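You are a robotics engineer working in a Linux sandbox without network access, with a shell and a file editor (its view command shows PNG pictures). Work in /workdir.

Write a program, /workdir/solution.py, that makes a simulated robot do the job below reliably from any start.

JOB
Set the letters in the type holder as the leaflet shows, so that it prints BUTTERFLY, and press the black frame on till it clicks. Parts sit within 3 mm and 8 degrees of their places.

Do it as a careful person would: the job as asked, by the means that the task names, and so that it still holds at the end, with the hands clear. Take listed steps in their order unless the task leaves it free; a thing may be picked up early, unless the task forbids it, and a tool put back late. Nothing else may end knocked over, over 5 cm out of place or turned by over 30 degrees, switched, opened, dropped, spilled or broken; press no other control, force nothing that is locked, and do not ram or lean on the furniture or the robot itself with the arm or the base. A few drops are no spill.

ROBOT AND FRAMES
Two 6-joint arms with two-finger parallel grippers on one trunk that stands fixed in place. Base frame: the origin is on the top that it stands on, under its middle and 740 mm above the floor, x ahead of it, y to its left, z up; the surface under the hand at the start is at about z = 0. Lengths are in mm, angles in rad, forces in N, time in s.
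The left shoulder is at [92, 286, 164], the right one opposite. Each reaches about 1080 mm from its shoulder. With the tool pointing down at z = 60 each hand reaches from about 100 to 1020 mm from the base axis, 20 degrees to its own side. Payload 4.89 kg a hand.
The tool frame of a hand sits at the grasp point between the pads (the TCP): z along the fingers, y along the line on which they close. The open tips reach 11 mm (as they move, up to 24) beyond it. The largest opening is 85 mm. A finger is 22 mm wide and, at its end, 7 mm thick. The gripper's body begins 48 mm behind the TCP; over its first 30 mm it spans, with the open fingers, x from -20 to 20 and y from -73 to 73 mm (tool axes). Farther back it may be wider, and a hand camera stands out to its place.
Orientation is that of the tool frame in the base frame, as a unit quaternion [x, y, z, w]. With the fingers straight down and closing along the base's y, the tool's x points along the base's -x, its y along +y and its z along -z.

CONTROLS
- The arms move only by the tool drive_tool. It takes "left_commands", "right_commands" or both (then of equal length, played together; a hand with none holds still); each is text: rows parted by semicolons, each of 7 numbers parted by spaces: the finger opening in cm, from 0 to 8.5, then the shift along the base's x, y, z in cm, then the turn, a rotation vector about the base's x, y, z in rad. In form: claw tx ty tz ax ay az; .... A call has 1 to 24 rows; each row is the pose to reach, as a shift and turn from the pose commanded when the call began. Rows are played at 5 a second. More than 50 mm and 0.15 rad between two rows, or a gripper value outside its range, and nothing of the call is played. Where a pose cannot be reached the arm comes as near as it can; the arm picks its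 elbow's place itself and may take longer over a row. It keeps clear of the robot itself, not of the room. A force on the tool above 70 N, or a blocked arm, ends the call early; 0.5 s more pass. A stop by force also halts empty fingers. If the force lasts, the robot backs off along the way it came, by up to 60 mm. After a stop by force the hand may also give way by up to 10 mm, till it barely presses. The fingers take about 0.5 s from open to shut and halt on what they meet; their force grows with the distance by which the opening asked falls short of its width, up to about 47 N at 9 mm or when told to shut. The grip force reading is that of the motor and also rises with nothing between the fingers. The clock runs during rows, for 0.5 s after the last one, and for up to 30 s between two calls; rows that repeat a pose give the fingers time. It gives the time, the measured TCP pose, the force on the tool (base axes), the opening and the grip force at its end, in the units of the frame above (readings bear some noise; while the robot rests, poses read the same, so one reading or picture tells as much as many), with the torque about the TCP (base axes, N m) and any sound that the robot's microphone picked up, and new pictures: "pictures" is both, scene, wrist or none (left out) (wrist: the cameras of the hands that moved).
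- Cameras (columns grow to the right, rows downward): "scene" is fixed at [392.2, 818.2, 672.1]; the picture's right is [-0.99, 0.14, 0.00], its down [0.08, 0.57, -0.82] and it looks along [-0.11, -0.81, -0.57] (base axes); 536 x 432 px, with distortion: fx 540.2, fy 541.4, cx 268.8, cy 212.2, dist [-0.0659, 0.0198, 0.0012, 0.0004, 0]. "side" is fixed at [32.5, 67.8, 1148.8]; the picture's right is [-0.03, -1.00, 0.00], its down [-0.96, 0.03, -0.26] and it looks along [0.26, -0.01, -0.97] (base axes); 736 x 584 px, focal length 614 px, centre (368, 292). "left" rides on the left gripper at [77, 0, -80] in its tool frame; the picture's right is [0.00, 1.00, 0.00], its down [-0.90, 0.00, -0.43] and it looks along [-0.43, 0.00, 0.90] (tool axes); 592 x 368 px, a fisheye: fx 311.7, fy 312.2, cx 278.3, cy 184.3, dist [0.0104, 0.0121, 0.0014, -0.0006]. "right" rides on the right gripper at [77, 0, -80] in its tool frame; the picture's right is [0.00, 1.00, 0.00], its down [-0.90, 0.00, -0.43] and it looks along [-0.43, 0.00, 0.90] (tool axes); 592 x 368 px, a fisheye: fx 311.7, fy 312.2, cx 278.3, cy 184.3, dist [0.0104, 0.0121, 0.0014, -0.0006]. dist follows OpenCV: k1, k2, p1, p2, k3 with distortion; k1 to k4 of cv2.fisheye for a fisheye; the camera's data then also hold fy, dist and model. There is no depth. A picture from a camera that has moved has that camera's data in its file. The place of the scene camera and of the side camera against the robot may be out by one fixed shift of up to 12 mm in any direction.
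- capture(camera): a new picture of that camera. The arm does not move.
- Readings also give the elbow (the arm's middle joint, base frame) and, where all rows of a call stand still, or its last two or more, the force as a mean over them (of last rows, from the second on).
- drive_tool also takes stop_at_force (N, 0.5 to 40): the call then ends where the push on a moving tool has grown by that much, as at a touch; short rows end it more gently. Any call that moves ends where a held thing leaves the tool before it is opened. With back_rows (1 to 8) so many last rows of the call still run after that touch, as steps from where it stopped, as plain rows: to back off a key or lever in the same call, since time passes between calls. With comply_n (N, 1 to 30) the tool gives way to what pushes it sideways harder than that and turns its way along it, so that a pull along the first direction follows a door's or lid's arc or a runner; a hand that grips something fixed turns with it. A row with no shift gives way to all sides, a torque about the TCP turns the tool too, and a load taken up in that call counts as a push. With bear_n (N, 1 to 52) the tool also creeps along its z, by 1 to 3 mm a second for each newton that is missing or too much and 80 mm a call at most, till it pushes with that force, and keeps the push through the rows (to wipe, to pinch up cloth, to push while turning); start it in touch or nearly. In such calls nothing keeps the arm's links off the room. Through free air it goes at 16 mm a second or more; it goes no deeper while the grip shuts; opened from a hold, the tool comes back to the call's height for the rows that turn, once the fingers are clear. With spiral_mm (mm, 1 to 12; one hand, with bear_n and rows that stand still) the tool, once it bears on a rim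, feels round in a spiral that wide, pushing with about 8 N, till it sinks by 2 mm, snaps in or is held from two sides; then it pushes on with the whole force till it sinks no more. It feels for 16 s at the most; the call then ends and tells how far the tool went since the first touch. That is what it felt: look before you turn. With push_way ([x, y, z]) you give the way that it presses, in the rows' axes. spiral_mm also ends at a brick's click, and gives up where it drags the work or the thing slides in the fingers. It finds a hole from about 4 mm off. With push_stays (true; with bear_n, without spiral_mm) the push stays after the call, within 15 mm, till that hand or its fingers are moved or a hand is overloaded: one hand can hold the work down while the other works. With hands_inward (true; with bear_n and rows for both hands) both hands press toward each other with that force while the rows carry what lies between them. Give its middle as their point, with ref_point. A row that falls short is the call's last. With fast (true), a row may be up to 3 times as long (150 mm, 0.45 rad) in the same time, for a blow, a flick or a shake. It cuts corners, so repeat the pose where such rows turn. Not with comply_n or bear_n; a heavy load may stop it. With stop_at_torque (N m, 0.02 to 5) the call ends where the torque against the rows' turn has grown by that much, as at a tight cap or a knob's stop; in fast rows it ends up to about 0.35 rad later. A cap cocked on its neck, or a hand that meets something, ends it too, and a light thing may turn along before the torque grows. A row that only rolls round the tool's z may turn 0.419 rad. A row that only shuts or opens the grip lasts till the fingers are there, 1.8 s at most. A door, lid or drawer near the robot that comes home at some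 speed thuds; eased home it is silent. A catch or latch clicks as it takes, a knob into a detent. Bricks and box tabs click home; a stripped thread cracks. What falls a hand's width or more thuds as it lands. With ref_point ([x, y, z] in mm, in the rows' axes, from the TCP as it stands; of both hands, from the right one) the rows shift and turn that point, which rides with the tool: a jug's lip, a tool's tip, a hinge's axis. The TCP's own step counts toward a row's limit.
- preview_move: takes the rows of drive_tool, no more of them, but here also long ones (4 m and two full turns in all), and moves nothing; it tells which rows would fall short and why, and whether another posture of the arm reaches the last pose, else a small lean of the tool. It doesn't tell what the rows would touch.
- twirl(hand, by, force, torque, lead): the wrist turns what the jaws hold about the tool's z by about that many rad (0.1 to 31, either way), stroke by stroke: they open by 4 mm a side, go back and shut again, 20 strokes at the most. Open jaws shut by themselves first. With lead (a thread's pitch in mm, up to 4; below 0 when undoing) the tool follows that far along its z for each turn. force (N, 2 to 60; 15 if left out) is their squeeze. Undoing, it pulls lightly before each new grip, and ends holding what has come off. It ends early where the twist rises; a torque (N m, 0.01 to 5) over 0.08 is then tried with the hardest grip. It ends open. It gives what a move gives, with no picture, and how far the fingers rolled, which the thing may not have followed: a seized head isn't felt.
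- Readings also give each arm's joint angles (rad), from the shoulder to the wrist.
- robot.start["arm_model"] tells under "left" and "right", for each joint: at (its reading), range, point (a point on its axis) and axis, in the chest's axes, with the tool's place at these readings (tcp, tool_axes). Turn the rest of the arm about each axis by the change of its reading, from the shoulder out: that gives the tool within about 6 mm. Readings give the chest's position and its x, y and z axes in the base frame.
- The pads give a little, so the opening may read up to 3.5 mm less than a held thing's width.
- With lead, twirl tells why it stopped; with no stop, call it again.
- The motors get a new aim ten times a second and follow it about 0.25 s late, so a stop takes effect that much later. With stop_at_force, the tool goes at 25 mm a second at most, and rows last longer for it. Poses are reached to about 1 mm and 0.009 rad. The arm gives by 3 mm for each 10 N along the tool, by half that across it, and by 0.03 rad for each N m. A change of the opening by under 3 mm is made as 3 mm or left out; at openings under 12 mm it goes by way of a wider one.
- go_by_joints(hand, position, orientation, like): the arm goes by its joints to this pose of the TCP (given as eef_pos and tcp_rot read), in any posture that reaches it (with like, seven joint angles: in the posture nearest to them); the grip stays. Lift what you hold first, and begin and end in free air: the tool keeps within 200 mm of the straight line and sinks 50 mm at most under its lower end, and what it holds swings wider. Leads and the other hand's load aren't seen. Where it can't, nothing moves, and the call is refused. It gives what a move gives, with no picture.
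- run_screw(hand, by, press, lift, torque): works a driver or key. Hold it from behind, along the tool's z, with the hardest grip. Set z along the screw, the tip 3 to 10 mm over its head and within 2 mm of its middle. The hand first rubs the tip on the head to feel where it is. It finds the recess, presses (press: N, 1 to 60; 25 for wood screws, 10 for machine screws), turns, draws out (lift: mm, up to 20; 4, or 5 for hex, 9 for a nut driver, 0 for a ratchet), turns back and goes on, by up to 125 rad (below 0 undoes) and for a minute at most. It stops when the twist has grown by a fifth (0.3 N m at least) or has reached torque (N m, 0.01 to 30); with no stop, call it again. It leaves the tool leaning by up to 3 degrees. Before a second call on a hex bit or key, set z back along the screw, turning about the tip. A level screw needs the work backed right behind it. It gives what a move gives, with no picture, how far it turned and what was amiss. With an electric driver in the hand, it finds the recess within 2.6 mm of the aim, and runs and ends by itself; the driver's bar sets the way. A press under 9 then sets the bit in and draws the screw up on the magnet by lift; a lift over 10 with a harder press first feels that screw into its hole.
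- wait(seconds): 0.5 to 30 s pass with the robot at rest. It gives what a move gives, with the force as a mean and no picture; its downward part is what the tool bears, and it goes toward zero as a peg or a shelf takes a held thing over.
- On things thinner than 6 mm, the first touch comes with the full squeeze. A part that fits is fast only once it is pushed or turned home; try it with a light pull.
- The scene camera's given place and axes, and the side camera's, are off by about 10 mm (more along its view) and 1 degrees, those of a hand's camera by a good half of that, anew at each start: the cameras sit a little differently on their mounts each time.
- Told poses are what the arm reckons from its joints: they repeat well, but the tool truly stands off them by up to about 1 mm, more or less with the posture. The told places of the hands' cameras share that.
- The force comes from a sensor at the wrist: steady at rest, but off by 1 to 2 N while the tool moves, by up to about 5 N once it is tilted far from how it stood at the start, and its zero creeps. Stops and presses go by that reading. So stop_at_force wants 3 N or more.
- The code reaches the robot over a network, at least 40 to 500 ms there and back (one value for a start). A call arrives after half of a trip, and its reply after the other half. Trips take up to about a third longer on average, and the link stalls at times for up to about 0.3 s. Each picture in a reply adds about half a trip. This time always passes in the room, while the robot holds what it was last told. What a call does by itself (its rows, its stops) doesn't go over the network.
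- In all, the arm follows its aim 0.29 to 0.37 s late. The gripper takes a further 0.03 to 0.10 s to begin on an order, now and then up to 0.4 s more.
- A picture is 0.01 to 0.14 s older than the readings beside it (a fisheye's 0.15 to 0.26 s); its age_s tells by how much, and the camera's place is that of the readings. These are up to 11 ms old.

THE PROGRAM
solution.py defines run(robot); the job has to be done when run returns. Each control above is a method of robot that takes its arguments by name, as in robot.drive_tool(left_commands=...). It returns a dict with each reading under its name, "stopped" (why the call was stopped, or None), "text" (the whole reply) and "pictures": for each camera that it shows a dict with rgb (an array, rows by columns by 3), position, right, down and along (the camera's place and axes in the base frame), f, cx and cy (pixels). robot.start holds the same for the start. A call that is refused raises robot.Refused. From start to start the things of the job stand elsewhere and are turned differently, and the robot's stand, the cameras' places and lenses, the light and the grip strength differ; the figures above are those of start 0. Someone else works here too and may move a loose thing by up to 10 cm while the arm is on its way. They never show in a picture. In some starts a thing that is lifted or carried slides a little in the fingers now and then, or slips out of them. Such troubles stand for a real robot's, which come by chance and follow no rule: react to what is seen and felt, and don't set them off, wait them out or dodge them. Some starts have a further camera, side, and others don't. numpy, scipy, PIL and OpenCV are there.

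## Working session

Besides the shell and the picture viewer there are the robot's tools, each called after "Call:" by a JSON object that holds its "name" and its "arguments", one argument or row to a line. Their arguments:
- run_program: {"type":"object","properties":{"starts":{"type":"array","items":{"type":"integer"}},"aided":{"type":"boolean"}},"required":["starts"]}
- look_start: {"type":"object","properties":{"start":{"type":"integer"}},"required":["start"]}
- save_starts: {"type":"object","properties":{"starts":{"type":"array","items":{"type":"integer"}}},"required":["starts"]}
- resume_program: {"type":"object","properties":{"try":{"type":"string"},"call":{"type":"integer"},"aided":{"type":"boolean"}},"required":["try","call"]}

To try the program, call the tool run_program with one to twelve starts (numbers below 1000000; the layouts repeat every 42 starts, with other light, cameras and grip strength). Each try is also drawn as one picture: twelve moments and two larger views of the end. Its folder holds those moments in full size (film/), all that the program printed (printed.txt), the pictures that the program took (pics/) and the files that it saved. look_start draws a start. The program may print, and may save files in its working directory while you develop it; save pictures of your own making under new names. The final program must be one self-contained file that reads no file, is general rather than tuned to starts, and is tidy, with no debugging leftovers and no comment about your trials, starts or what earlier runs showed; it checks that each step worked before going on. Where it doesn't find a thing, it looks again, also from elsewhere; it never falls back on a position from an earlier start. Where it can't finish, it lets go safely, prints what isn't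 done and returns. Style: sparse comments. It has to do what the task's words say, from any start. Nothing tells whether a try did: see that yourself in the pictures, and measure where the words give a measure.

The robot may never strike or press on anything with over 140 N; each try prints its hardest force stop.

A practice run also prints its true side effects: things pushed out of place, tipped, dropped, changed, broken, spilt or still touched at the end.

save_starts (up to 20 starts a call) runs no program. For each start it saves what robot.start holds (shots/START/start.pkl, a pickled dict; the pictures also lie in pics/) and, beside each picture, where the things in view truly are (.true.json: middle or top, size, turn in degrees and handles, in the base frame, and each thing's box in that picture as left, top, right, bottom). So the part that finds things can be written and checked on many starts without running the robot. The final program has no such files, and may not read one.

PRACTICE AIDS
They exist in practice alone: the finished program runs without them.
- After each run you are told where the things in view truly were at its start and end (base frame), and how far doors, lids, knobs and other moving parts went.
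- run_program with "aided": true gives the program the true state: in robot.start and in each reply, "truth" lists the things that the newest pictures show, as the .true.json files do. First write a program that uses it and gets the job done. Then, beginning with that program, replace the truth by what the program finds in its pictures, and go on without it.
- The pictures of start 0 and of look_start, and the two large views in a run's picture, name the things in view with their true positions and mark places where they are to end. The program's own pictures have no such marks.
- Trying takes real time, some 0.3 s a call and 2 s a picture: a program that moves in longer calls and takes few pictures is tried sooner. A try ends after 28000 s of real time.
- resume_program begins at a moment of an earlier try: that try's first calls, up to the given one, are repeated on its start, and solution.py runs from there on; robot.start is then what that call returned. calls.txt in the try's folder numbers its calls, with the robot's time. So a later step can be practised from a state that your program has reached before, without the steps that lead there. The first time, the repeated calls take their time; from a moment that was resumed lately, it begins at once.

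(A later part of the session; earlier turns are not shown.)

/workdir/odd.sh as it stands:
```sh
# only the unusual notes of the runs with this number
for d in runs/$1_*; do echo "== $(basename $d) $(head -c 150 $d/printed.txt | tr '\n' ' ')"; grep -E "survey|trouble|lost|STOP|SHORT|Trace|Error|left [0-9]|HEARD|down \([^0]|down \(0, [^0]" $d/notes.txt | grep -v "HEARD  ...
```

Call:
{"name": "run_program", "arguments": {
  "starts": [112,113,114,115,117,119]
}}

```text
start 112: the program ran to its end; ended at 1212 s after 386 calls; force stops 0; side effects: none; picture: runs/030_start112/film.png
truly, at the start (base frame, mm): letter b stamp middle [473.0, 201.0, 23.0], turned -178.0 degrees; letter u stamp middle [237.0, -338.0, 23.0], turned -155.0 degrees; letter t stamp middle [242.0, 330.0, 23.0], turned -164.0 degrees; letter t stamp middle [301.0, -176.0, 23.0], turned 150.0 degrees; letter e stamp middle [475.0, 400.0, 7.0], turned -114.0 degrees; letter r stamp middle [242.0, 251.0, 23.0], turned -44.0 degrees; letter f stamp middle [156.0, -158.0, 15.0], turned -33.0 degrees; letter l stamp middle [276.0, 293.0, 23.0], turned -163.0 degrees; letter y stamp middle [322.0, 113.0, 7.0], turned 0.0 degrees; clamp frame middle [433.0, -272.0, 21.0], turned -92.0 degrees; floral fabric middle [387.0, 530.0, 24.0], its own corners [[320.0, 620.0, 5.0], [261.0, 524.0, 0.0], [400.0, 441.0, 26.0], [510.0, 443.0, 1.0]], 23% lying open; type holder middle [317.0, 3.0, 16.0], turned -90.0 degrees; stamp leaflet middle [613.0, 57.0, 133.0], turned -89.0 degrees; letter p stamp middle [354.0, 184.0, 23.0], turned -87.0 degrees; letter v stamp middle [341.0, -209.0, 23.0], turned -87.0 degrees; letter board middle [360.0, 254.0, 4.0], turned -94.0 degrees
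truly, at the end (base frame, mm): letter b stamp middle [317.0, -65.0, 37.0], turned -90.0 degrees; letter u stamp middle [317.0, -48.0, 37.0], turned -90.0 degrees; letter t stamp middle [317.0, -31.0, 37.0], turned -90.0 degrees; letter t stamp middle [317.0, -13.0, 37.0], turned -90.0 degrees; letter e stamp middle [318.0, 4.0, 37.0], turned -90.0 degrees; letter r stamp middle [317.0, 21.0, 37.0], turned -90.0 degrees; letter f stamp middle [318.0, 38.0, 37.0], turned -90.0 degrees; letter l stamp middle [317.0, 55.0, 37.0], turned -90.0 degrees; letter y stamp middle [191.0, 41.0, 15.0], turned 30.0 degrees; clamp frame middle [433.0, -272.0, 21.0], turned -92.0 degrees; type holder middle [317.0, 4.0, 16.0], turned -90.0 degrees; letter p stamp middle [354.0, 184.0, 23.0], turned -87.0 degrees; letter board middle [360.0, 254.0, 4.0], turned -94.0 degrees; letter v stamp middle [341.0, -209.0, 23.0], turned -87.0 degrees; letter a stamp middle [365.0, 324.0, 23.0], turned -94.0 degrees; type board middle [353.0, -269.0, 9.0], turned -92.0 degrees
Not done (too many attempts with the stamp Y): the letters Y are not set, and the frame is not on.
calls 387 real 1361 cpu 254

start 113: the program ran to its end; ended at 513 s after 187 calls; force stops 0; side effects: none; picture: runs/030_start113/film.png
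truly, at the start (base frame, mm): letter b stamp middle [450.0, 184.0, 23.0], turned -7.0 degrees; letter u stamp middle [295.0, -318.0, 23.0], turned -131.0 degrees; letter t stamp middle [269.0, 217.0, 23.0], turned 57.0 degrees; letter t stamp middle [331.0, -362.0, 23.0], turned 121.0 degrees; letter e stamp middle [383.0, 127.0, 23.0], turned -2.0 degrees; letter r stamp middle [264.0, 160.0, 23.0], turned 180.0 degrees; letter f stamp middle [215.0, -157.0, 15.0], turned -12.0 degrees; letter l stamp middle [145.0, 136.0, 15.0], turned 129.0 degrees; letter y stamp middle [486.0, 123.0, 23.0], turned -13.0 degrees; clamp frame middle [437.0, -252.0, 21.0], turned -90.0 degrees; stamp leaflet middle [627.0, 3.0, 133.0], turned -90.0 degrees; letter a stamp middle [376.0, 312.0, 23.0], turned -91.0 degrees; type holder middle [317.0, 3.0, 16.0], turned -90.0 degrees; letter v stamp middle [342.0, -192.0, 23.0], turned -85.0 degrees; floral fabric middle [387.0, 530.0, 24.0], its own corners [[320.0, 620.0, 5.0], [261.0, 524.0, 0.0], [400.0, 441.0, 26.0], [510.0, 443.0, 1.0]], 23% lying open; letter p stamp middle [374.0, 172.0, 23.0], turned -84.0 degrees
truly, at the end (base frame, mm): letter b stamp middle [317.0, -65.0, 37.0], turned -90.0 degrees; letter u stamp middle [317.0, -48.0, 37.0], turned -90.0 degrees; letter t stamp middle [317.0, -31.0, 37.0], turned -90.0 degrees; letter t stamp middle [317.0, -14.0, 37.0], turned -90.0 degrees; letter e stamp middle [317.0, 4.0, 37.0], turned -90.0 degrees; letter r stamp middle [317.0, 20.0, 37.0], turned -90.0 degrees; letter f stamp middle [318.0, 38.0, 37.0], turned -90.0 degrees; letter l stamp middle [317.0, 55.0, 37.0], turned -90.0 degrees; letter y stamp middle [317.0, 72.0, 37.0], turned -90.0 degrees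; clamp frame middle [317.0, 3.0, 36.0], turned -90.0 degrees; type holder middle [317.0, 3.0, 16.0], turned -90.0 degrees; letter p stamp middle [374.0, 172.0, 23.0], turned -84.0 degrees; letter v stamp middle [342.0, -192.0, 23.0], turned -85.0 degrees; letter board middle [375.0, 242.0, 4.0], turned -91.0 degrees; stamp leaflet middle [627.0, 3.0, 133.0], turned -90.0 degrees; type board middle [357.0, -252.0, 9.0], turned -90.0 degrees
BUTTERFLY is set, and the frame has clicked on.
calls 188 real 617 cpu 69

start 114: the program ran to its end; ended at 376 s after 117 calls; force stops 0; side effects: none; picture: runs/030_start114/film.png
truly, at the start (base frame, mm): letter b stamp middle [454.0, 201.0, 23.0], turned 55.0 degrees; letter u stamp middle [287.0, -370.0, 23.0], turned -64.0 degrees; letter t stamp middle [256.0, 338.0, 23.0], turned -84.0 degrees; letter t stamp middle [362.0, -333.0, 23.0], turned 155.0 degrees; letter e stamp middle [428.0, 418.0, 7.0], turned 94.0 degrees; letter r stamp middle [224.0, 167.0, 23.0], turned -148.0 degrees; letter f stamp middle [170.0, -185.0, 15.0], turned -53.0 degrees; letter l stamp middle [262.0, 386.0, 23.0], turned 169.0 degrees; letter y stamp middle [411.0, 234.0, 23.0], turned 42.0 degrees; clamp frame middle [437.0, -252.0, 21.0], turned -90.0 degrees; stamp leaflet middle [632.0, 27.0, 133.0], turned -90.0 degrees; floral fabric middle [387.0, 530.0, 23.0], its own corners [[320.0, 620.0, 5.0], [261.0, 524.0, 0.0], [407.0, 440.0, 25.0], [514.0, 449.0, 3.0]], 22% lying open; type holder middle [317.0, 3.0, 16.0], turned -90.0 degrees; letter p stamp middle [356.0, 196.0, 23.0], turned -92.0 degrees; letter a stamp middle [376.0, 334.0, 23.0], turned -99.0 degrees; letter v stamp middle [342.0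, -192.0, 23.0], turned -85.0 degrees
truly, at the end (base frame, mm): letter b stamp middle [316.0, -65.0, 37.0], turned -90.0 degrees; letter u stamp middle [316.0, -48.0, 37.0], turned -91.0 degrees; letter t stamp middle [316.0, -14.0, 37.0], turned -90.0 degrees; letter t stamp middle [316.0, -31.0, 37.0], turned -90.0 degrees; letter e stamp middle [428.0, 418.0, 7.0], turned 94.0 degrees; letter r stamp middle [224.0, 167.0, 23.0], turned -148.0 degrees; letter f stamp middle [170.0, -185.0, 15.0], turned -53.0 degrees; letter l stamp middle [262.0, 386.0, 23.0], turned 169.0 degrees; letter y stamp middle [411.0, 234.0, 23.0], turned 42.0 degrees; clamp frame middle [437.0, -252.0, 21.0], turned -90.0 degrees; letter a stamp middle [376.0, 334.0, 23.0], turned -99.0 degrees; letter board middle [366.0, 265.0, 4.0], turned -99.0 degrees; floral fabric middle [387.0, 530.0, 23.0], its own corners [[320.0, 620.0, 5.0], [261.0, 524.0, 0.0], [407.0, 440.0, 25.0], [514.0, 449.0, 3.0]], 22% lying open; letter p stamp middle [356.0, 196.0, 23.0], turned -92.0 degrees; stamp leaflet middle [632.0, 27.0, 133.0], turned -90.0 degrees; type holder middle [317.0, 3.0, 16.0], turned -90.0 degrees
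Not done (no arm can take the stamp E): the letters ERFLY are not set, and the frame is not on.
calls 118 real 455 cpu 88

start 115: the program ran to its end; ended at 692 s after 254 calls; force stops 0; side effects: none; picture: runs/030_start115/film.png
truly, at the start (base frame, mm): letter b stamp middle [390.0, 80.0, 15.0], turned -35.0 degrees; letter u stamp middle [18.0, -278.0, 15.0], turned -36.0 degrees; letter t stamp middle [219.0, 380.0, 11.0], turned -6.0 degrees; letter t stamp middle [282.0, -302.0, 23.0], turned -180.0 degrees; letter e stamp middle [413.0, 147.0, 23.0], turned -60.0 degrees; letter r stamp middle [211.0, 120.0, 23.0], turned 42.0 degrees; letter f stamp middle [161.0, -280.0, 7.0], turned 142.0 degrees; letter l stamp middle [224.0, 165.0, 23.0], turned -6.0 degrees; letter y stamp middle [365.0, 232.0, 23.0], turned -150.0 degrees; clamp frame middle [402.0, -332.0, 21.0], turned -96.0 degrees; stamp leaflet middle [577.0, -47.0, 133.0], turned -90.0 degrees; floral fabric middle [337.0, 480.0, 24.0], its own corners [[270.0, 570.0, 5.0], [211.0, 474.0, 0.0], [350.0, 391.0, 26.0], [460.0, 393.0, 1.0]], 23% lying open; letter a stamp middle [316.0, 289.0, 23.0], turned -86.0 degrees; letter board middle [321.0, 219.0, 4.0], turned -86.0 degrees; type holder middle [267.0, -47.0, 16.0], turned -90.0 degrees; letter p stamp middle [325.0, 149.0, 23.0], turned -79.0 degrees
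truly, at the end (base frame, mm): letter b stamp middle [267.0, -115.0, 37.0], turned -90.0 degrees; letter u stamp middle [267.0, -98.0, 37.0], turned -90.0 degrees; letter t stamp middle [267.0, -64.0, 37.0], turned -90.0 degrees; letter t stamp middle [266.0, -81.0, 37.0], turned -90.0 degrees; letter e stamp middle [267.0, -47.0, 37.0], turned -90.0 degrees; letter r stamp middle [266.0, -29.0, 37.0], turned -90.0 degrees; letter f stamp middle [267.0, -12.0, 37.0], turned -90.0 degrees; letter l stamp middle [266.0, 5.0, 37.0], turned -90.0 degrees; letter y stamp middle [266.0, 22.0, 37.0], turned -90.0 degrees; clamp frame middle [267.0, -47.0, 36.0], turned -90.0 degrees; letter v stamp middle [314.0, -261.0, 23.0], turned -91.0 degrees; type board middle [322.0, -323.0, 9.0], turned -96.0 degrees; type holder middle [267.0, -47.0, 16.0], turned -90.0 degrees; stamp leaflet middle [577.0, -47.0, 133.0], turned -90.0 degrees
BUTTERFLY is set, and the frame has clicked on.
calls 255 real 799 cpu 85

start 117: the program ran to its end; ended at 597 s after 204 calls; force stops 0; side effects: none; picture: runs/030_start117/film.png
truly, at the start (base frame, mm): letter b stamp middle [347.0, 305.0, 23.0], turned -10.0 degrees; letter u stamp middle [138.0, -304.0, 15.0], turned -41.0 degrees; letter t stamp middle [179.0, 222.0, 11.0], turned 84.0 degrees; letter t stamp middle [368.0, -143.0, 23.0], turned 99.0 degrees; letter e stamp middle [471.0, 181.0, 23.0], turned -106.0 degrees; letter r stamp middle [287.0, 386.0, 23.0], turned -107.0 degrees; letter f stamp middle [71.0, -154.0, 15.0], turned -77.0 degrees; letter l stamp middle [242.0, 321.0, 23.0], turned 102.0 degrees; letter y stamp middle [343.0, 170.0, 23.0], turned 154.0 degrees; clamp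 frame middle [451.0, -258.0, 21.0], turned -96.0 degrees; floral fabric middle [387.0, 530.0, 24.0], its own corners [[320.0, 620.0, 5.0], [261.0, 524.0, 0.0], [400.0, 441.0, 26.0], [510.0, 443.0, 1.0]], 23% lying open; letter a stamp middle [358.0, 349.0, 23.0], turned -95.0 degrees; type holder middle [317.0, 3.0, 16.0], turned -90.0 degrees; letter board middle [351.0, 280.0, 4.0], turned -95.0 degrees; stamp leaflet middle [632.0, 16.0, 133.0], turned -91.0 degrees; letter p stamp middle [345.0, 210.0, 23.0], turned -88.0 degrees
truly, at the end (base frame, mm): letter b stamp middle [317.0, -66.0, 37.0], turned -90.0 degrees; letter u stamp middle [317.0, -48.0, 37.0], turned -90.0 degrees; letter t stamp middle [317.0, -14.0, 37.0], turned -90.0 degrees; letter t stamp middle [317.0, -31.0, 37.0], turned -90.0 degrees; letter e stamp middle [317.0, 4.0, 37.0], turned -90.0 degrees; letter r stamp middle [317.0, 21.0, 37.0], turned -90.0 degrees; letter f stamp middle [317.0, 38.0, 37.0], turned -90.0 degrees; letter l stamp middle [317.0, 55.0, 37.0], turned -90.0 degrees; letter y stamp middle [317.0, 72.0, 37.0], turned -90.0 degrees; clamp frame middle [317.0, 3.0, 36.0], turned -90.0 degrees; type holder middle [317.0, 3.0, 16.0], turned -90.0 degrees; letter v stamp middle [363.0, -187.0, 23.0], turned -91.0 degrees; letter p stamp middle [345.0, 210.0, 23.0], turned -88.0 degrees; stamp leaflet middle [632.0, 16.0, 133.0], turned -91.0 degrees; type board middle [372.0, -249.0, 9.0], turned -96.0 degrees; letter board middle [351.0, 280.0, 4.0], turned -95.0 degrees
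BUTTERFLY is set, and the frame has clicked on.
calls 205 real 677 cpu 66

start 119: the program ran to its end; ended at 732 s after 275 calls; force stops 0; side effects: none; picture: runs/030_start119/film.png
truly, at the start (base frame, mm): letter b stamp middle [313.0, -8.0, 11.0], turned -161.0 degrees; letter u stamp middle [219.0, -396.0, 23.0], turned -72.0 degrees; letter t stamp middle [203.0, 100.0, 23.0], turned 59.0 degrees; letter t stamp middle [433.0, -234.0, 15.0], turned 49.0 degrees; letter e stamp middle [372.0, 207.0, 23.0], turned 0.0 degrees; letter r stamp middle [88.0, 89.0, 15.0], turned -99.0 degrees; letter f stamp middle [152.0, -220.0, 7.0], turned 129.0 degrees; letter l stamp middle [198.0, 230.0, 23.0], turned 41.0 degrees; letter y stamp middle [456.0, 157.0, 7.0], turned 72.0 degrees; clamp frame middle [373.0, -338.0, 21.0], turned -83.0 degrees; stamp leaflet middle [574.0, -54.0, 133.0], turned -92.0 degrees; letter a stamp middle [296.0, 223.0, 23.0], turned -88.0 degrees; floral fabric middle [337.0, 430.0, 24.0], its own corners [[270.0, 520.0, 5.0], [211.0, 424.0, 0.0], [350.0, 341.0, 26.0], [460.0, 343.0, 1.0]], 23% lying open; letter board middle [299.0, 153.0, 4.0], turned -88.0 degrees; letter p stamp middle [301.0, 83.0, 23.0], turned -81.0 degrees; type holder middle [267.0, -97.0, 16.0], turned -90.0 degrees
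truly, at the end (base frame, mm): letter b stamp middle [268.0, -167.0, 37.0], turned -90.0 degrees; letter u stamp middle [268.0, -150.0, 37.0], turned -90.0 degrees; letter t stamp middle [267.0, -132.0, 37.0], turned -90.0 degrees; letter t stamp middle [267.0, -116.0, 37.0], turned -90.0 degrees; letter e stamp middle [268.0, -98.0, 37.0], turned -90.0 degrees; letter r stamp middle [267.0, -81.0, 37.0], turned -90.0 degrees; letter f stamp middle [268.0, -64.0, 37.0], turned -90.0 degrees; letter l stamp middle [268.0, -47.0, 37.0], turned -89.0 degrees; letter y stamp middle [268.0, -29.0, 37.0], turned -90.0 degrees; clamp frame middle [268.0, -98.0, 36.0], turned -90.0 degrees; type holder middle [268.0, -98.0, 16.0], turned -90.0 degrees; letter p stamp middle [301.0, 83.0, 23.0], turned -81.0 degrees; letter v stamp middle [271.0, -289.0, 23.0], turned -78.0 degrees; type board middle [293.0, -347.0, 9.0], turned -83.0 degrees; stamp leaflet middle [574.0, -54.0, 133.0], turned -92.0 degrees; letter board middle [299.0, 153.0, 4.0], turned -88.0 degrees
BUTTERFLY is set, and the frame has clicked on.
calls 276 real 848 cpu 87
```

```bash
cd /workdir && bash odd.sh 030 100 8; sed 's/  */ /g' runs/030_start112/notes.txt | awk '/sits L/{f=1} f' | cut -c1-120 | head -34; echo; sed 's/  */ /g' runs/030_start114/notes.txt | awk '$1>=95' | cut -c1-130 | tail -22
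```

```text
== 030_start112 Not done (too many attempts with the stamp Y): the letters Y are not set, and the frame is not on. calls 387 real 1361 cpu 254 
33 100s survey [316.92 3. -0.03] [ 433.04 -272.68 17.03] True VPLTRTFAUB?? V P A
156 461s down (-0.9, 0) [-0.83 0.22 9.06]
165 472s down (0, -0.9) [ 0.08 -0.51 9.06]
199 582s trouble the grip missed
206 607s trouble the grip missed
244 728s trouble the grip missed
251 752s trouble the grip missed
257 771s trouble the grip missed
== 030_start113 BUTTERFLY is set, and the frame has clicked on. calls 188 real 617 cpu 69 
32 99s survey [316.97 3.21 0. ] [ 437.02 -252.04 16.9 ] True VTPAYTRBUFLE V P A
77 240s down (-0.9, 0) [-1.4 0.11 9.72]
146 417s down (-0.9, 0) [-0.43 0.25 8.89]
== 030_start114 Not done (no arm can take the stamp E): the letters ERFLY are not set, and the frame is not on. calls 118 real 455 cpu 88 
33 95s survey [317.09 3. -0.01] [ 437. -252.14 16.83] True VYRATBPTUFL? V A P
45 149s down (-0.9, 0) [-0.22 0.11 0.94]
== 030_start115 BUTTERFLY is set, and the frame has clicked on. calls 255 real 799 cpu 85 
29 95s survey [267.05 -47.09 -0.06] [ 401.6 -331.55 16.82] True AYLPETVTRB? A P V
77 236s down (-0.9, 0) [-0.88 -0.21 8.8 ]
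155 445s down (-0.9, 0) [-0.51 -0.27 1.23]
163 464s trouble the grip missed
== 030_start117 BUTTERFLY is set, and the frame has clicked on. calls 205 real 677 cpu 66 
32 105s survey [316.72 2.79 -0.06] [ 450.77 -257.78 16.8 ] True AYVTBPRTELFT A V P
155 462s down (-0.9, 0) [-0.87 0.07 1.75]
== 030_start119 BUTTERFLY is set, and the frame has clicked on. calls 276 real 848 cpu 87 
30 96s survey [267.18 -96.99 0.01] [ 372.8 -337.66 16.88] True TPVARELUTB?? P V A
125 383s down (-0.9, 0) [-0.03 0.58 9.55]
134 395s down (0, -0.9) [ 0.13 -0.79 9.65]
142 407s down (-1.5, 0.7) [-0.87 0.3 1.93]
195 532s down (-0.9, 0) [-0.63 0.29 8.48]
212 571s down (-0.9, 0) [-1.16 0.34 9.4 ]
274 730s STOP stopped in row 1 (right hand): the held thing left the tool; the commanded pose is now
187 527s sits L 0.35 0.94 [-0.16 1.08 0.04 -0.01 0. 0. ]
187 527s > None [322.3 113.35 6.99] 90 ('left', 0.7, np.int64(9341), 0.55) [190. 40. 7.]
189 538s seen None 0.51 0.68 [ 0.36 -0.49 -0. 2.07 -2.36 -0. ]
189 538s > None [322.66 112.86 6.99] 90 ('left', 0.7, np.int64(16961), 0.55) [190. 40. 7.]
191 550s seen None 0.59 0.00 [-0.27 0.32 0.01 -2.06 2.37 0. ]
191 550s > None [322.39 113.18 7. ] 90 ('left', 0.7, np.int64(9341), 0.55) [190. 40. 7.]
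193 561s seen None 0.55 0.67 [ 0.29 -0.18 -0. 2.06 -2.37 0. ]
193 561s > None [322.67 113. 7. ] 90 ('left', 0.7, np.int64(16961), 0.55) [190. 40. 7.]
195 573s seen None 0.57 0.00 [-0.14 0.19 0. 0. -0. 0.02]
197 580s gap 35.60
199 582s trouble the grip missed
200 586s search Y ?323,112:0.64
200 586s > None [323.96 112.93 7. ] 90 ('left', 0.7, np.int64(13418), 0.55) [190. 40. 7.]
202 597s seen None 0.49 0.65 [ 0.44 -0.01 0. -0. 0. 0.03]
204 604s gap 35.60
206 607s trouble the grip missed
207 610s search Y ?325,113:0.65
209 617s search Y ?325,113:0.65
211 622s search Y ?325,113:0.65
213 628s search Y ?325,113:0.65
223 656s search Y ?57,-5:0.47
225 667s search Y 
235 693s search Y ?325,112:0.64
237 704s search Y ?325,112:0.64
238 707s search Y Y326,112:0.64
238 707s > Y [326.04 112.23 7. ] 90 ('left', 0.7, np.int64(16961), 0.55) [190. 40. 7.]
240 718s seen Y 0.56 0.73 [-0.35 0.49 0. 0. -0. -0.01]
242 724s gap 35.60
244 728s trouble the grip missed
245 730s search Y Y327,112:0.71
245 730s > Y [327.14 112.99 7. ] 90 ('left', 0.7, np.int64(13418), 0.55) [190. 40. 7.]
247 742s seen Y 0.49 0.73 [ 0.3 -0.69 0. -0. 0. -0.02]
249 749s gap 35.60
251 752s trouble the grip missed

95 302s search E B428,418:0.76
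104 321s search E B428,418:0.76
113 350s search E ?428,418:0.65
114 363s search E ?428,418:0.57
115 367s search E B428,418:0.55
116 372s search E B428,418:0.75
```

```bash
cd /workdir && ls && wc -l src/*.py && cat build.sh
```

```text
build.sh
dev.py
dev_log.py
ed.py
exp1.py
exp2.py
exp3.py
exp4.py
exp5.py
exp_base.py
fing.py
kin0.py
m1.py
mont.py
nn.sh
odd.sh
p1.py
p2.py
p3.py
p4.py
par.sh
pics
room.py
runs
shots
solution.py
src
src_020
start0
t1.py
t10.py
t11.py
t12.py
t13.py
t14.py
t15.py
t16.py
t17.py
t18.py
t19.py
t2.py
t20.py
t21.py
t22.py
t23.py
t24.py
t25.py
t26.py
t27.py
t28.py
t28b.py
t3.py
t4.py
t5.py
t6.py
t7.py
t8.py
t9.py
t_flip.py
t_plan.py
tr.py
tr2.py
v
vis0.py
x_frame.py
x_prev.py
x_spare.py
  161 src/a_geom.py
  162 src/b_arm.py
  146 src/c_view.py
   80 src/d_shapes.py
  165 src/e_cell.py
  208 src/f_grasp.py
  107 src/g_fit.py
  203 src/i_stamps.py
  319 src/j_scene.py
  383 src/k_job.py
 1934 total
cat src/[a-z]_*.py "$@" dev_log.py > solution.py; python3 -c "import solution"
```

```bash
cd /workdir && cat src/f_grasp.py
```

```text
# ---------------------------------------------------------------- ways to hold things

# The hold for setting a stamp: from above, clear of the letter before it, the camera over the empty pockets.
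SETTING_GRIP = pose([-3, 0, 21.5]) @ DOWN
FRAME_GRIPS = np.array([pose(24 * Z), pose(24 * Z) @ HALF_TURN]) @ DOWN
RAIL_GRIPS = (pose(grid([0], [-15.5, 15.5], [2.5]))[:, None] @ FRAME_GRIPS).reshape(-1, 4, 4)
END_GRIPS = np.array([end @ pose([70, 0, 6]) @ turn(Y, 0.8) @ DOWN @ pose(-17 * Z) @ roll
                      for end, roll in itertools.product((pose(), HALF_TURN), repeat=2)])
APPROACH, SPARE = 50, 12
# Ways to come in, the surest first: by how much the jaws are askew (they square the stamp as they close), and their spare opening.
ENTRIES = [(0, SPARE), (0, 7), (0.3, 16), (-0.3, 16), (0.55, 22), (-0.55, 22)]


def stamp_grips():
    """Tool poses in the stamp's frame, with the width held, the area under each pad, and a number for each tool direction."""
    grips = []
    foot = Boxes.spanning((-9, 9, -15, 15, -16, -6.5))
    for closing, width, across, depth, face in ((Y, 18, X, Z, grid(np.arange(-6.5, 7), np.arange(-6, 14))),
                                                (X, 14, Y, Z, grid(np.arange(-8.5, 9), np.arange(-6, 14))),
                                                (Z, 31, X, Y, grid(np.arange(-6, 7), np.arange(-8, 9)))):
        centres = grid(np.arange(-16, 17, 2), np.arange(-16, 25, 2)) @ [across, depth]
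        for sign, pitch in itertools.product((1, -1), np.arange(36) * np.pi / 18):
            axes = pose(R=np.column_stack([np.cross(sign * closing, -depth), sign * closing, -depth]))
            poses = pose(centres) @ axes @ turn(Y, pitch) @ pose(-15 * Z)
            under = apply(inv(poses), face @ [across, depth])
            area = ((abs(under[..., 0]) < 11) & (abs(under[..., 2] - 6) < 18)).sum(1)
            fine = (area > 55) & ((hand_boxes(width, True).gap_to(foot, poses) > 1.5) | (width == 31))
            kind = len(grips)
            grips += [(T, width, a, kind) for T, a in zip(poses[fine], area[fine])]
    return [np.array(column) for column in zip(*grips)]


GRIPS, GRIP_WIDTHS, GRIP_AREAS, GRIP_KINDS = stamp_grips()


def toppling():
    """Tool poses that lay the frame on its other face: its far end drags on the board while it pivots between the pads."""
    share = np.linspace(0, 1, 8)
    slant = 0.43 + share * (np.pi / 2 - 0.43)
    held_end = np.column_stack([170 * np.sin(slant) - 100, 0 * share, 154 * np.cos(slant) + 6 * share])
    return pose(held_end) @ turn(Y, 1.2 * (1 - share)) @ DOWN @ pose(-17 * Z)


def tilt(T):
    return np.arccos(np.clip(T[..., 2, 2], -1, 1))


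def lean(tools):
    return np.pi - tilt(tools)


def skewed(T, angle):
    return displaced(T, np.array([0, 0, 0, 0, 0, angle]))


class Grasp:
    """How to take a thing, and where to put it down if it cannot go straight to the holder."""

    def __init__(self, arm, bearing, grip, width, entry, away, kind):
        self.arm, self.idle, self.grip, self.width, self.away = arm, parked(bearing), grip, width, away
        self.skew, self.opening = entry[0], width + entry[1]
        self.name = arm.side, bearing, kind, self.skew
        self.stand = self.stand_away = self.path = None

    def tool(self, thing):
        return skewed(thing.pose, self.skew) @ self.grip

    def way_in(self, thing):
        return line(pose(self.away) @ self.tool(thing), self.tool(thing))


class Planner:
    def __init__(self, cell):
        self.cell = cell

    def ways_in(self, arm, idle, tools, opening, but=()):
        """For each tool pose, the shift to a free pose from which it is reached in a line; nan where there is none."""
        ways = np.full((len(tools), 3), np.nan)
        clear = self.cell.room(arm, tools, opening, but, idle) > 1.5
        for away in APPROACH * Z + 0 * place(tools), -APPROACH * tools[:, :3, 2]:
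            left = clear & np.isnan(ways[:, 0])
            for share, need in (1, 10), (0.6, 2), (0.3, 2):
                left[left] = self.cell.room(arm, pose(share * away[left]) @ tools[left], opening, but, idle) > need
            left[left] = abs(arm.solve(pose(away[left]) @ tools[left]) - arm.solve(tools[left])).max(-1) < 0.8
            ways[left] = away[left]
        return ways

    def grips(self, stamp, entry):
        """The best grip of each kind that the fingers have room for: poses, widths, kinds and costs."""
        tools = skewed(stamp.pose, entry[0]) @ GRIPS
        gap = np.full(len(tools), -1.)
        for width in set(GRIP_WIDTHS):
            some = (GRIP_WIDTHS == width) & (lean(tools) < 1.2) & (GRIP_AREAS > (140 if width == 31 else 90 * (entry[0] != 0)))
            gap[some] = np.minimum(hand_boxes(width + entry[1], True).gap_to(self.cell.obstacles(), tools[some], 3),
                                   hand_boxes(width, True).gap_to(self.cell.obstacles([stamp]), tools[some], 3))
        to_base = np.min([norm((place(tools @ pose(7 * Z)) - arm.shoulder)[:, :2], axis=1) for arm in self.cell.arms], 0)
        cost = (250 / np.minimum(GRIP_AREAS, 230) - 0.3 * gap + 0.5 * lean(tools) ** 2 + 0.3 * (GRIP_WIDTHS == 14)
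                + 1.5 * (GRIP_WIDTHS == 31) + np.maximum(0, 131 - to_base))
        order = np.flatnonzero(gap > 1.8)
        order = order[np.argsort(cost[order])]
        best = order[np.unique(GRIP_KINDS[order], return_index=True)[1]]
        return GRIPS[best], GRIP_WIDTHS[best], GRIP_KINDS[best], cost[best]

    def spots(self, stamp):
        """Level places with room around them, the handiest first."""
        points = grid(np.arange(150, 520, 20), np.arange(-400, 401, 20), [0])
        corners = self.cell.support(points[:, None] + grid([-32, 32], [-32, 32], [0]))
        points[:, 2] = corners.max(1)
        others = [thing for thing in self.cell.things if thing is not stamp and thing.shape is not BOARD]
        room = sum((thing.boxes for thing in others), Boxes()).distance(points + 15 * Z)
        reach = np.min([norm((points - arm.shoulder)[:, :2], axis=1) for arm in self.cell.arms], 0)
        cost = (norm(points - stamp.middle, axis=1) / 400 - np.minimum(room, 90) / 40 - np.minimum(reach, 400) / 100
                - 0.4 * (points[:, 2] > 0))
        chosen = []
        for i in np.argsort(cost):
            if len(chosen) < 10 and np.ptp(corners[i]) == 0 and room[i] > 40 and all(norm(points[i] - p) > 50 for p in chosen):
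                if (norm(self.cell.unseen - points[i], axis=1) > 35).all():
                    chosen.append(points[i])
        return np.array(chosen).reshape(-1, 3)

    def stands(self, stamp, rests):
        """Poses to put the stamp down in, from which an arm can go on with it, with a cost for each arm."""
        spots = self.spots(stamp)
        stands, costs = [], []
        for rest, onward, width in rests:
            poses = (pose(spots)[:, None] @ turn(Z, np.arange(12) * np.pi / 6) @ rest).reshape(-1, 4, 4)
            able = np.array([np.isfinite(self.ways_in(arm, parked(), poses @ onward, width + SPARE + 8, [stamp])[:, 0])
                             & (self.cell.strain(arm, poses @ onward, parked()) == 0) for arm in self.cell.arms])
            rank = np.repeat(np.arange(len(spots)), 12) * 0.1
            stands.append(poses[able.any(0)])
            costs.append((rank + ~able)[:, able.any(0)])
        return np.concatenate(stands), dict(zip(self.cell.arms, np.hstack(costs)))

    def options(self, thing, entry, grips, widths, kinds, costs):
        """Those of the grips that an arm can come in for, the cheapest first."""
        near, far = sorted(self.cell.arms, key=lambda arm: arm.sign * thing.middle[1] + 120 * self.cell.is_parked(arm))
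        setups = [(near, BEARINGS[0], 0)] + [(far, bearing, 0.4 + 0.1 * i) for i, bearing in enumerate(BEARINGS)]
        options = []
        for (arm, bearing, extra), width in itertools.product(setups, set(widths)):
            some = np.flatnonzero(np.equal(widths, width))
            tools = skewed(thing.pose, entry[0]) @ grips[some]
            ways = self.ways_in(arm, parked(bearing), tools, width + entry[1], [thing])
            total = np.take(costs, some) + extra + self.cell.strain(arm, tools, parked(bearing))
            options += [(cost, Grasp(arm, bearing, grips[i], width, entry, away, kinds[i]))
                        for i, away, cost in zip(some, ways, total) if np.isfinite(away[0])]
        return [grasp for cost, grasp in sorted(options, key=lambda option: option[0]) if grasp.name not in thing.failed]

    def restagings(self, thing, options, stands, costs):
        """Those of the options that can put the thing down in one of the stands."""
        for grasp in options:
            arm, tools = grasp.arm, stands @ grasp.grip
            some = np.flatnonzero(lean(tools) < 1.15)
            ways = self.ways_in(arm, grasp.idle, tools[some], grasp.width + SPARE, [thing])
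            some, ways = some[np.isfinite(ways[:, 0])], ways[np.isfinite(ways[:, 0])]
            if len(some) and grasp.name not in thing.failed:
                swing = abs(arm.solve(tools[some]) - arm.solve(grasp.tool(thing))).max(-1)
                j = np.argmin(costs[arm][some] + 0.3 * swing + 2 * self.cell.strain(arm, tools[some], grasp.idle))
                grasp.stand, grasp.stand_away = stands[some[j]], ways[j]
                yield grasp

    def plans(self, stamp):
        """Straight to the holder if it can be; else stand it up at a free spot; else lay it down at one."""
        if tilt(stamp.pose) < 0.6:
            yield from self.options(stamp, ENTRIES[0], SETTING_GRIP[None], [18], ['setting'], [0])
        stands = functools.cache(lambda i: self.stands(stamp, (STANDING, LYING)[i]))
        for entry in ENTRIES:
            options = self.options(stamp, entry, *self.grips(stamp, entry))
            for i in [0, 1][::-1 if entry[0] and tilt(stamp.pose) > 0.6 else 1] if options else ():
                yield from self.restagings(stamp, options, *stands(i))

    def frame_plans(self, frame, seat, home):
        """Straight to the seat, if one is given and that can be; else back to where it lay, if need be by one rail."""
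        stands = np.array([home, home @ HALF_TURN]), dict.fromkeys(self.cell.arms, np.zeros(2))
        for entry in ENTRIES[:2]:
            options = self.options(frame, entry, FRAME_GRIPS, [42] * 2, [0, 1], [0] * 2)
            if seat is None:
                yield from self.restagings(frame, options, *stands)
            else:
                yield from (grasp for grasp in options if self.cell.strain(grasp.arm, seat[None] @ grasp.grip, grasp.idle) < 1.5)
        yield from self.restagings(frame, self.options(frame, ENTRIES[1], RAIL_GRIPS, [11] * 4, [2, 3, 4, 5], [0] * 4), *stands)

    def flips(self, frame):
        """Ways to take the frame by one end and turn it over where it lies."""
        for grasp in self.options(frame, ENTRIES[0], END_GRIPS, [42] * 4, [6, 7, 8, 9], [0] * 4):
            for stand in frame.pose, frame.pose @ HALF_TURN:
                path = stand @ toppling() @ (HALF_TURN if grasp.grip[2, 0] > 0 else pose())
                joints = grasp.arm.solve(path)
                if self.cell.room(grasp.arm, path, grasp.opening, [frame], grasp.idle).min() > 3 and abs(np.diff(joints, axis=0)).max() < 0.6:
                    grasp.path = path
                    yield grasp


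def raising(rest, width):
    """A resting pose of a lying stamp, with a grip that can stand it up."""
    tools = rest @ GRIPS
    fine = ((GRIP_WIDTHS == width) & (abs(lean(tools) - 1) < 0.11) & (lean(GRIPS) < 0.75) & (tools[:, 2, 0] > 0)
            & (hand_boxes(width, True).gap_to(TABLE, tools) > 2))
    return rest, GRIPS[np.argmax(GRIP_AREAS * fine)], width


UPRIGHT = pose(HALF_HEIGHT * Z)
UPSIDE_DOWN = UPRIGHT @ turn(X, np.pi)
ON_BROAD_SIDE = [pose(7 * Z) @ turn(Y, sign * np.pi / 2) for sign in (1, -1)]
ON_NARROW_SIDE = [pose(10.9 * Z) @ turn(X, sign * 1.72) for sign in (1, -1)]
STANDING = [(UPRIGHT, SETTING_GRIP, 18)]
LYING = [raising(rest, 18) for rest in ON_BROAD_SIDE] + [raising(rest, 14) for rest in ON_NARROW_SIDE]
```

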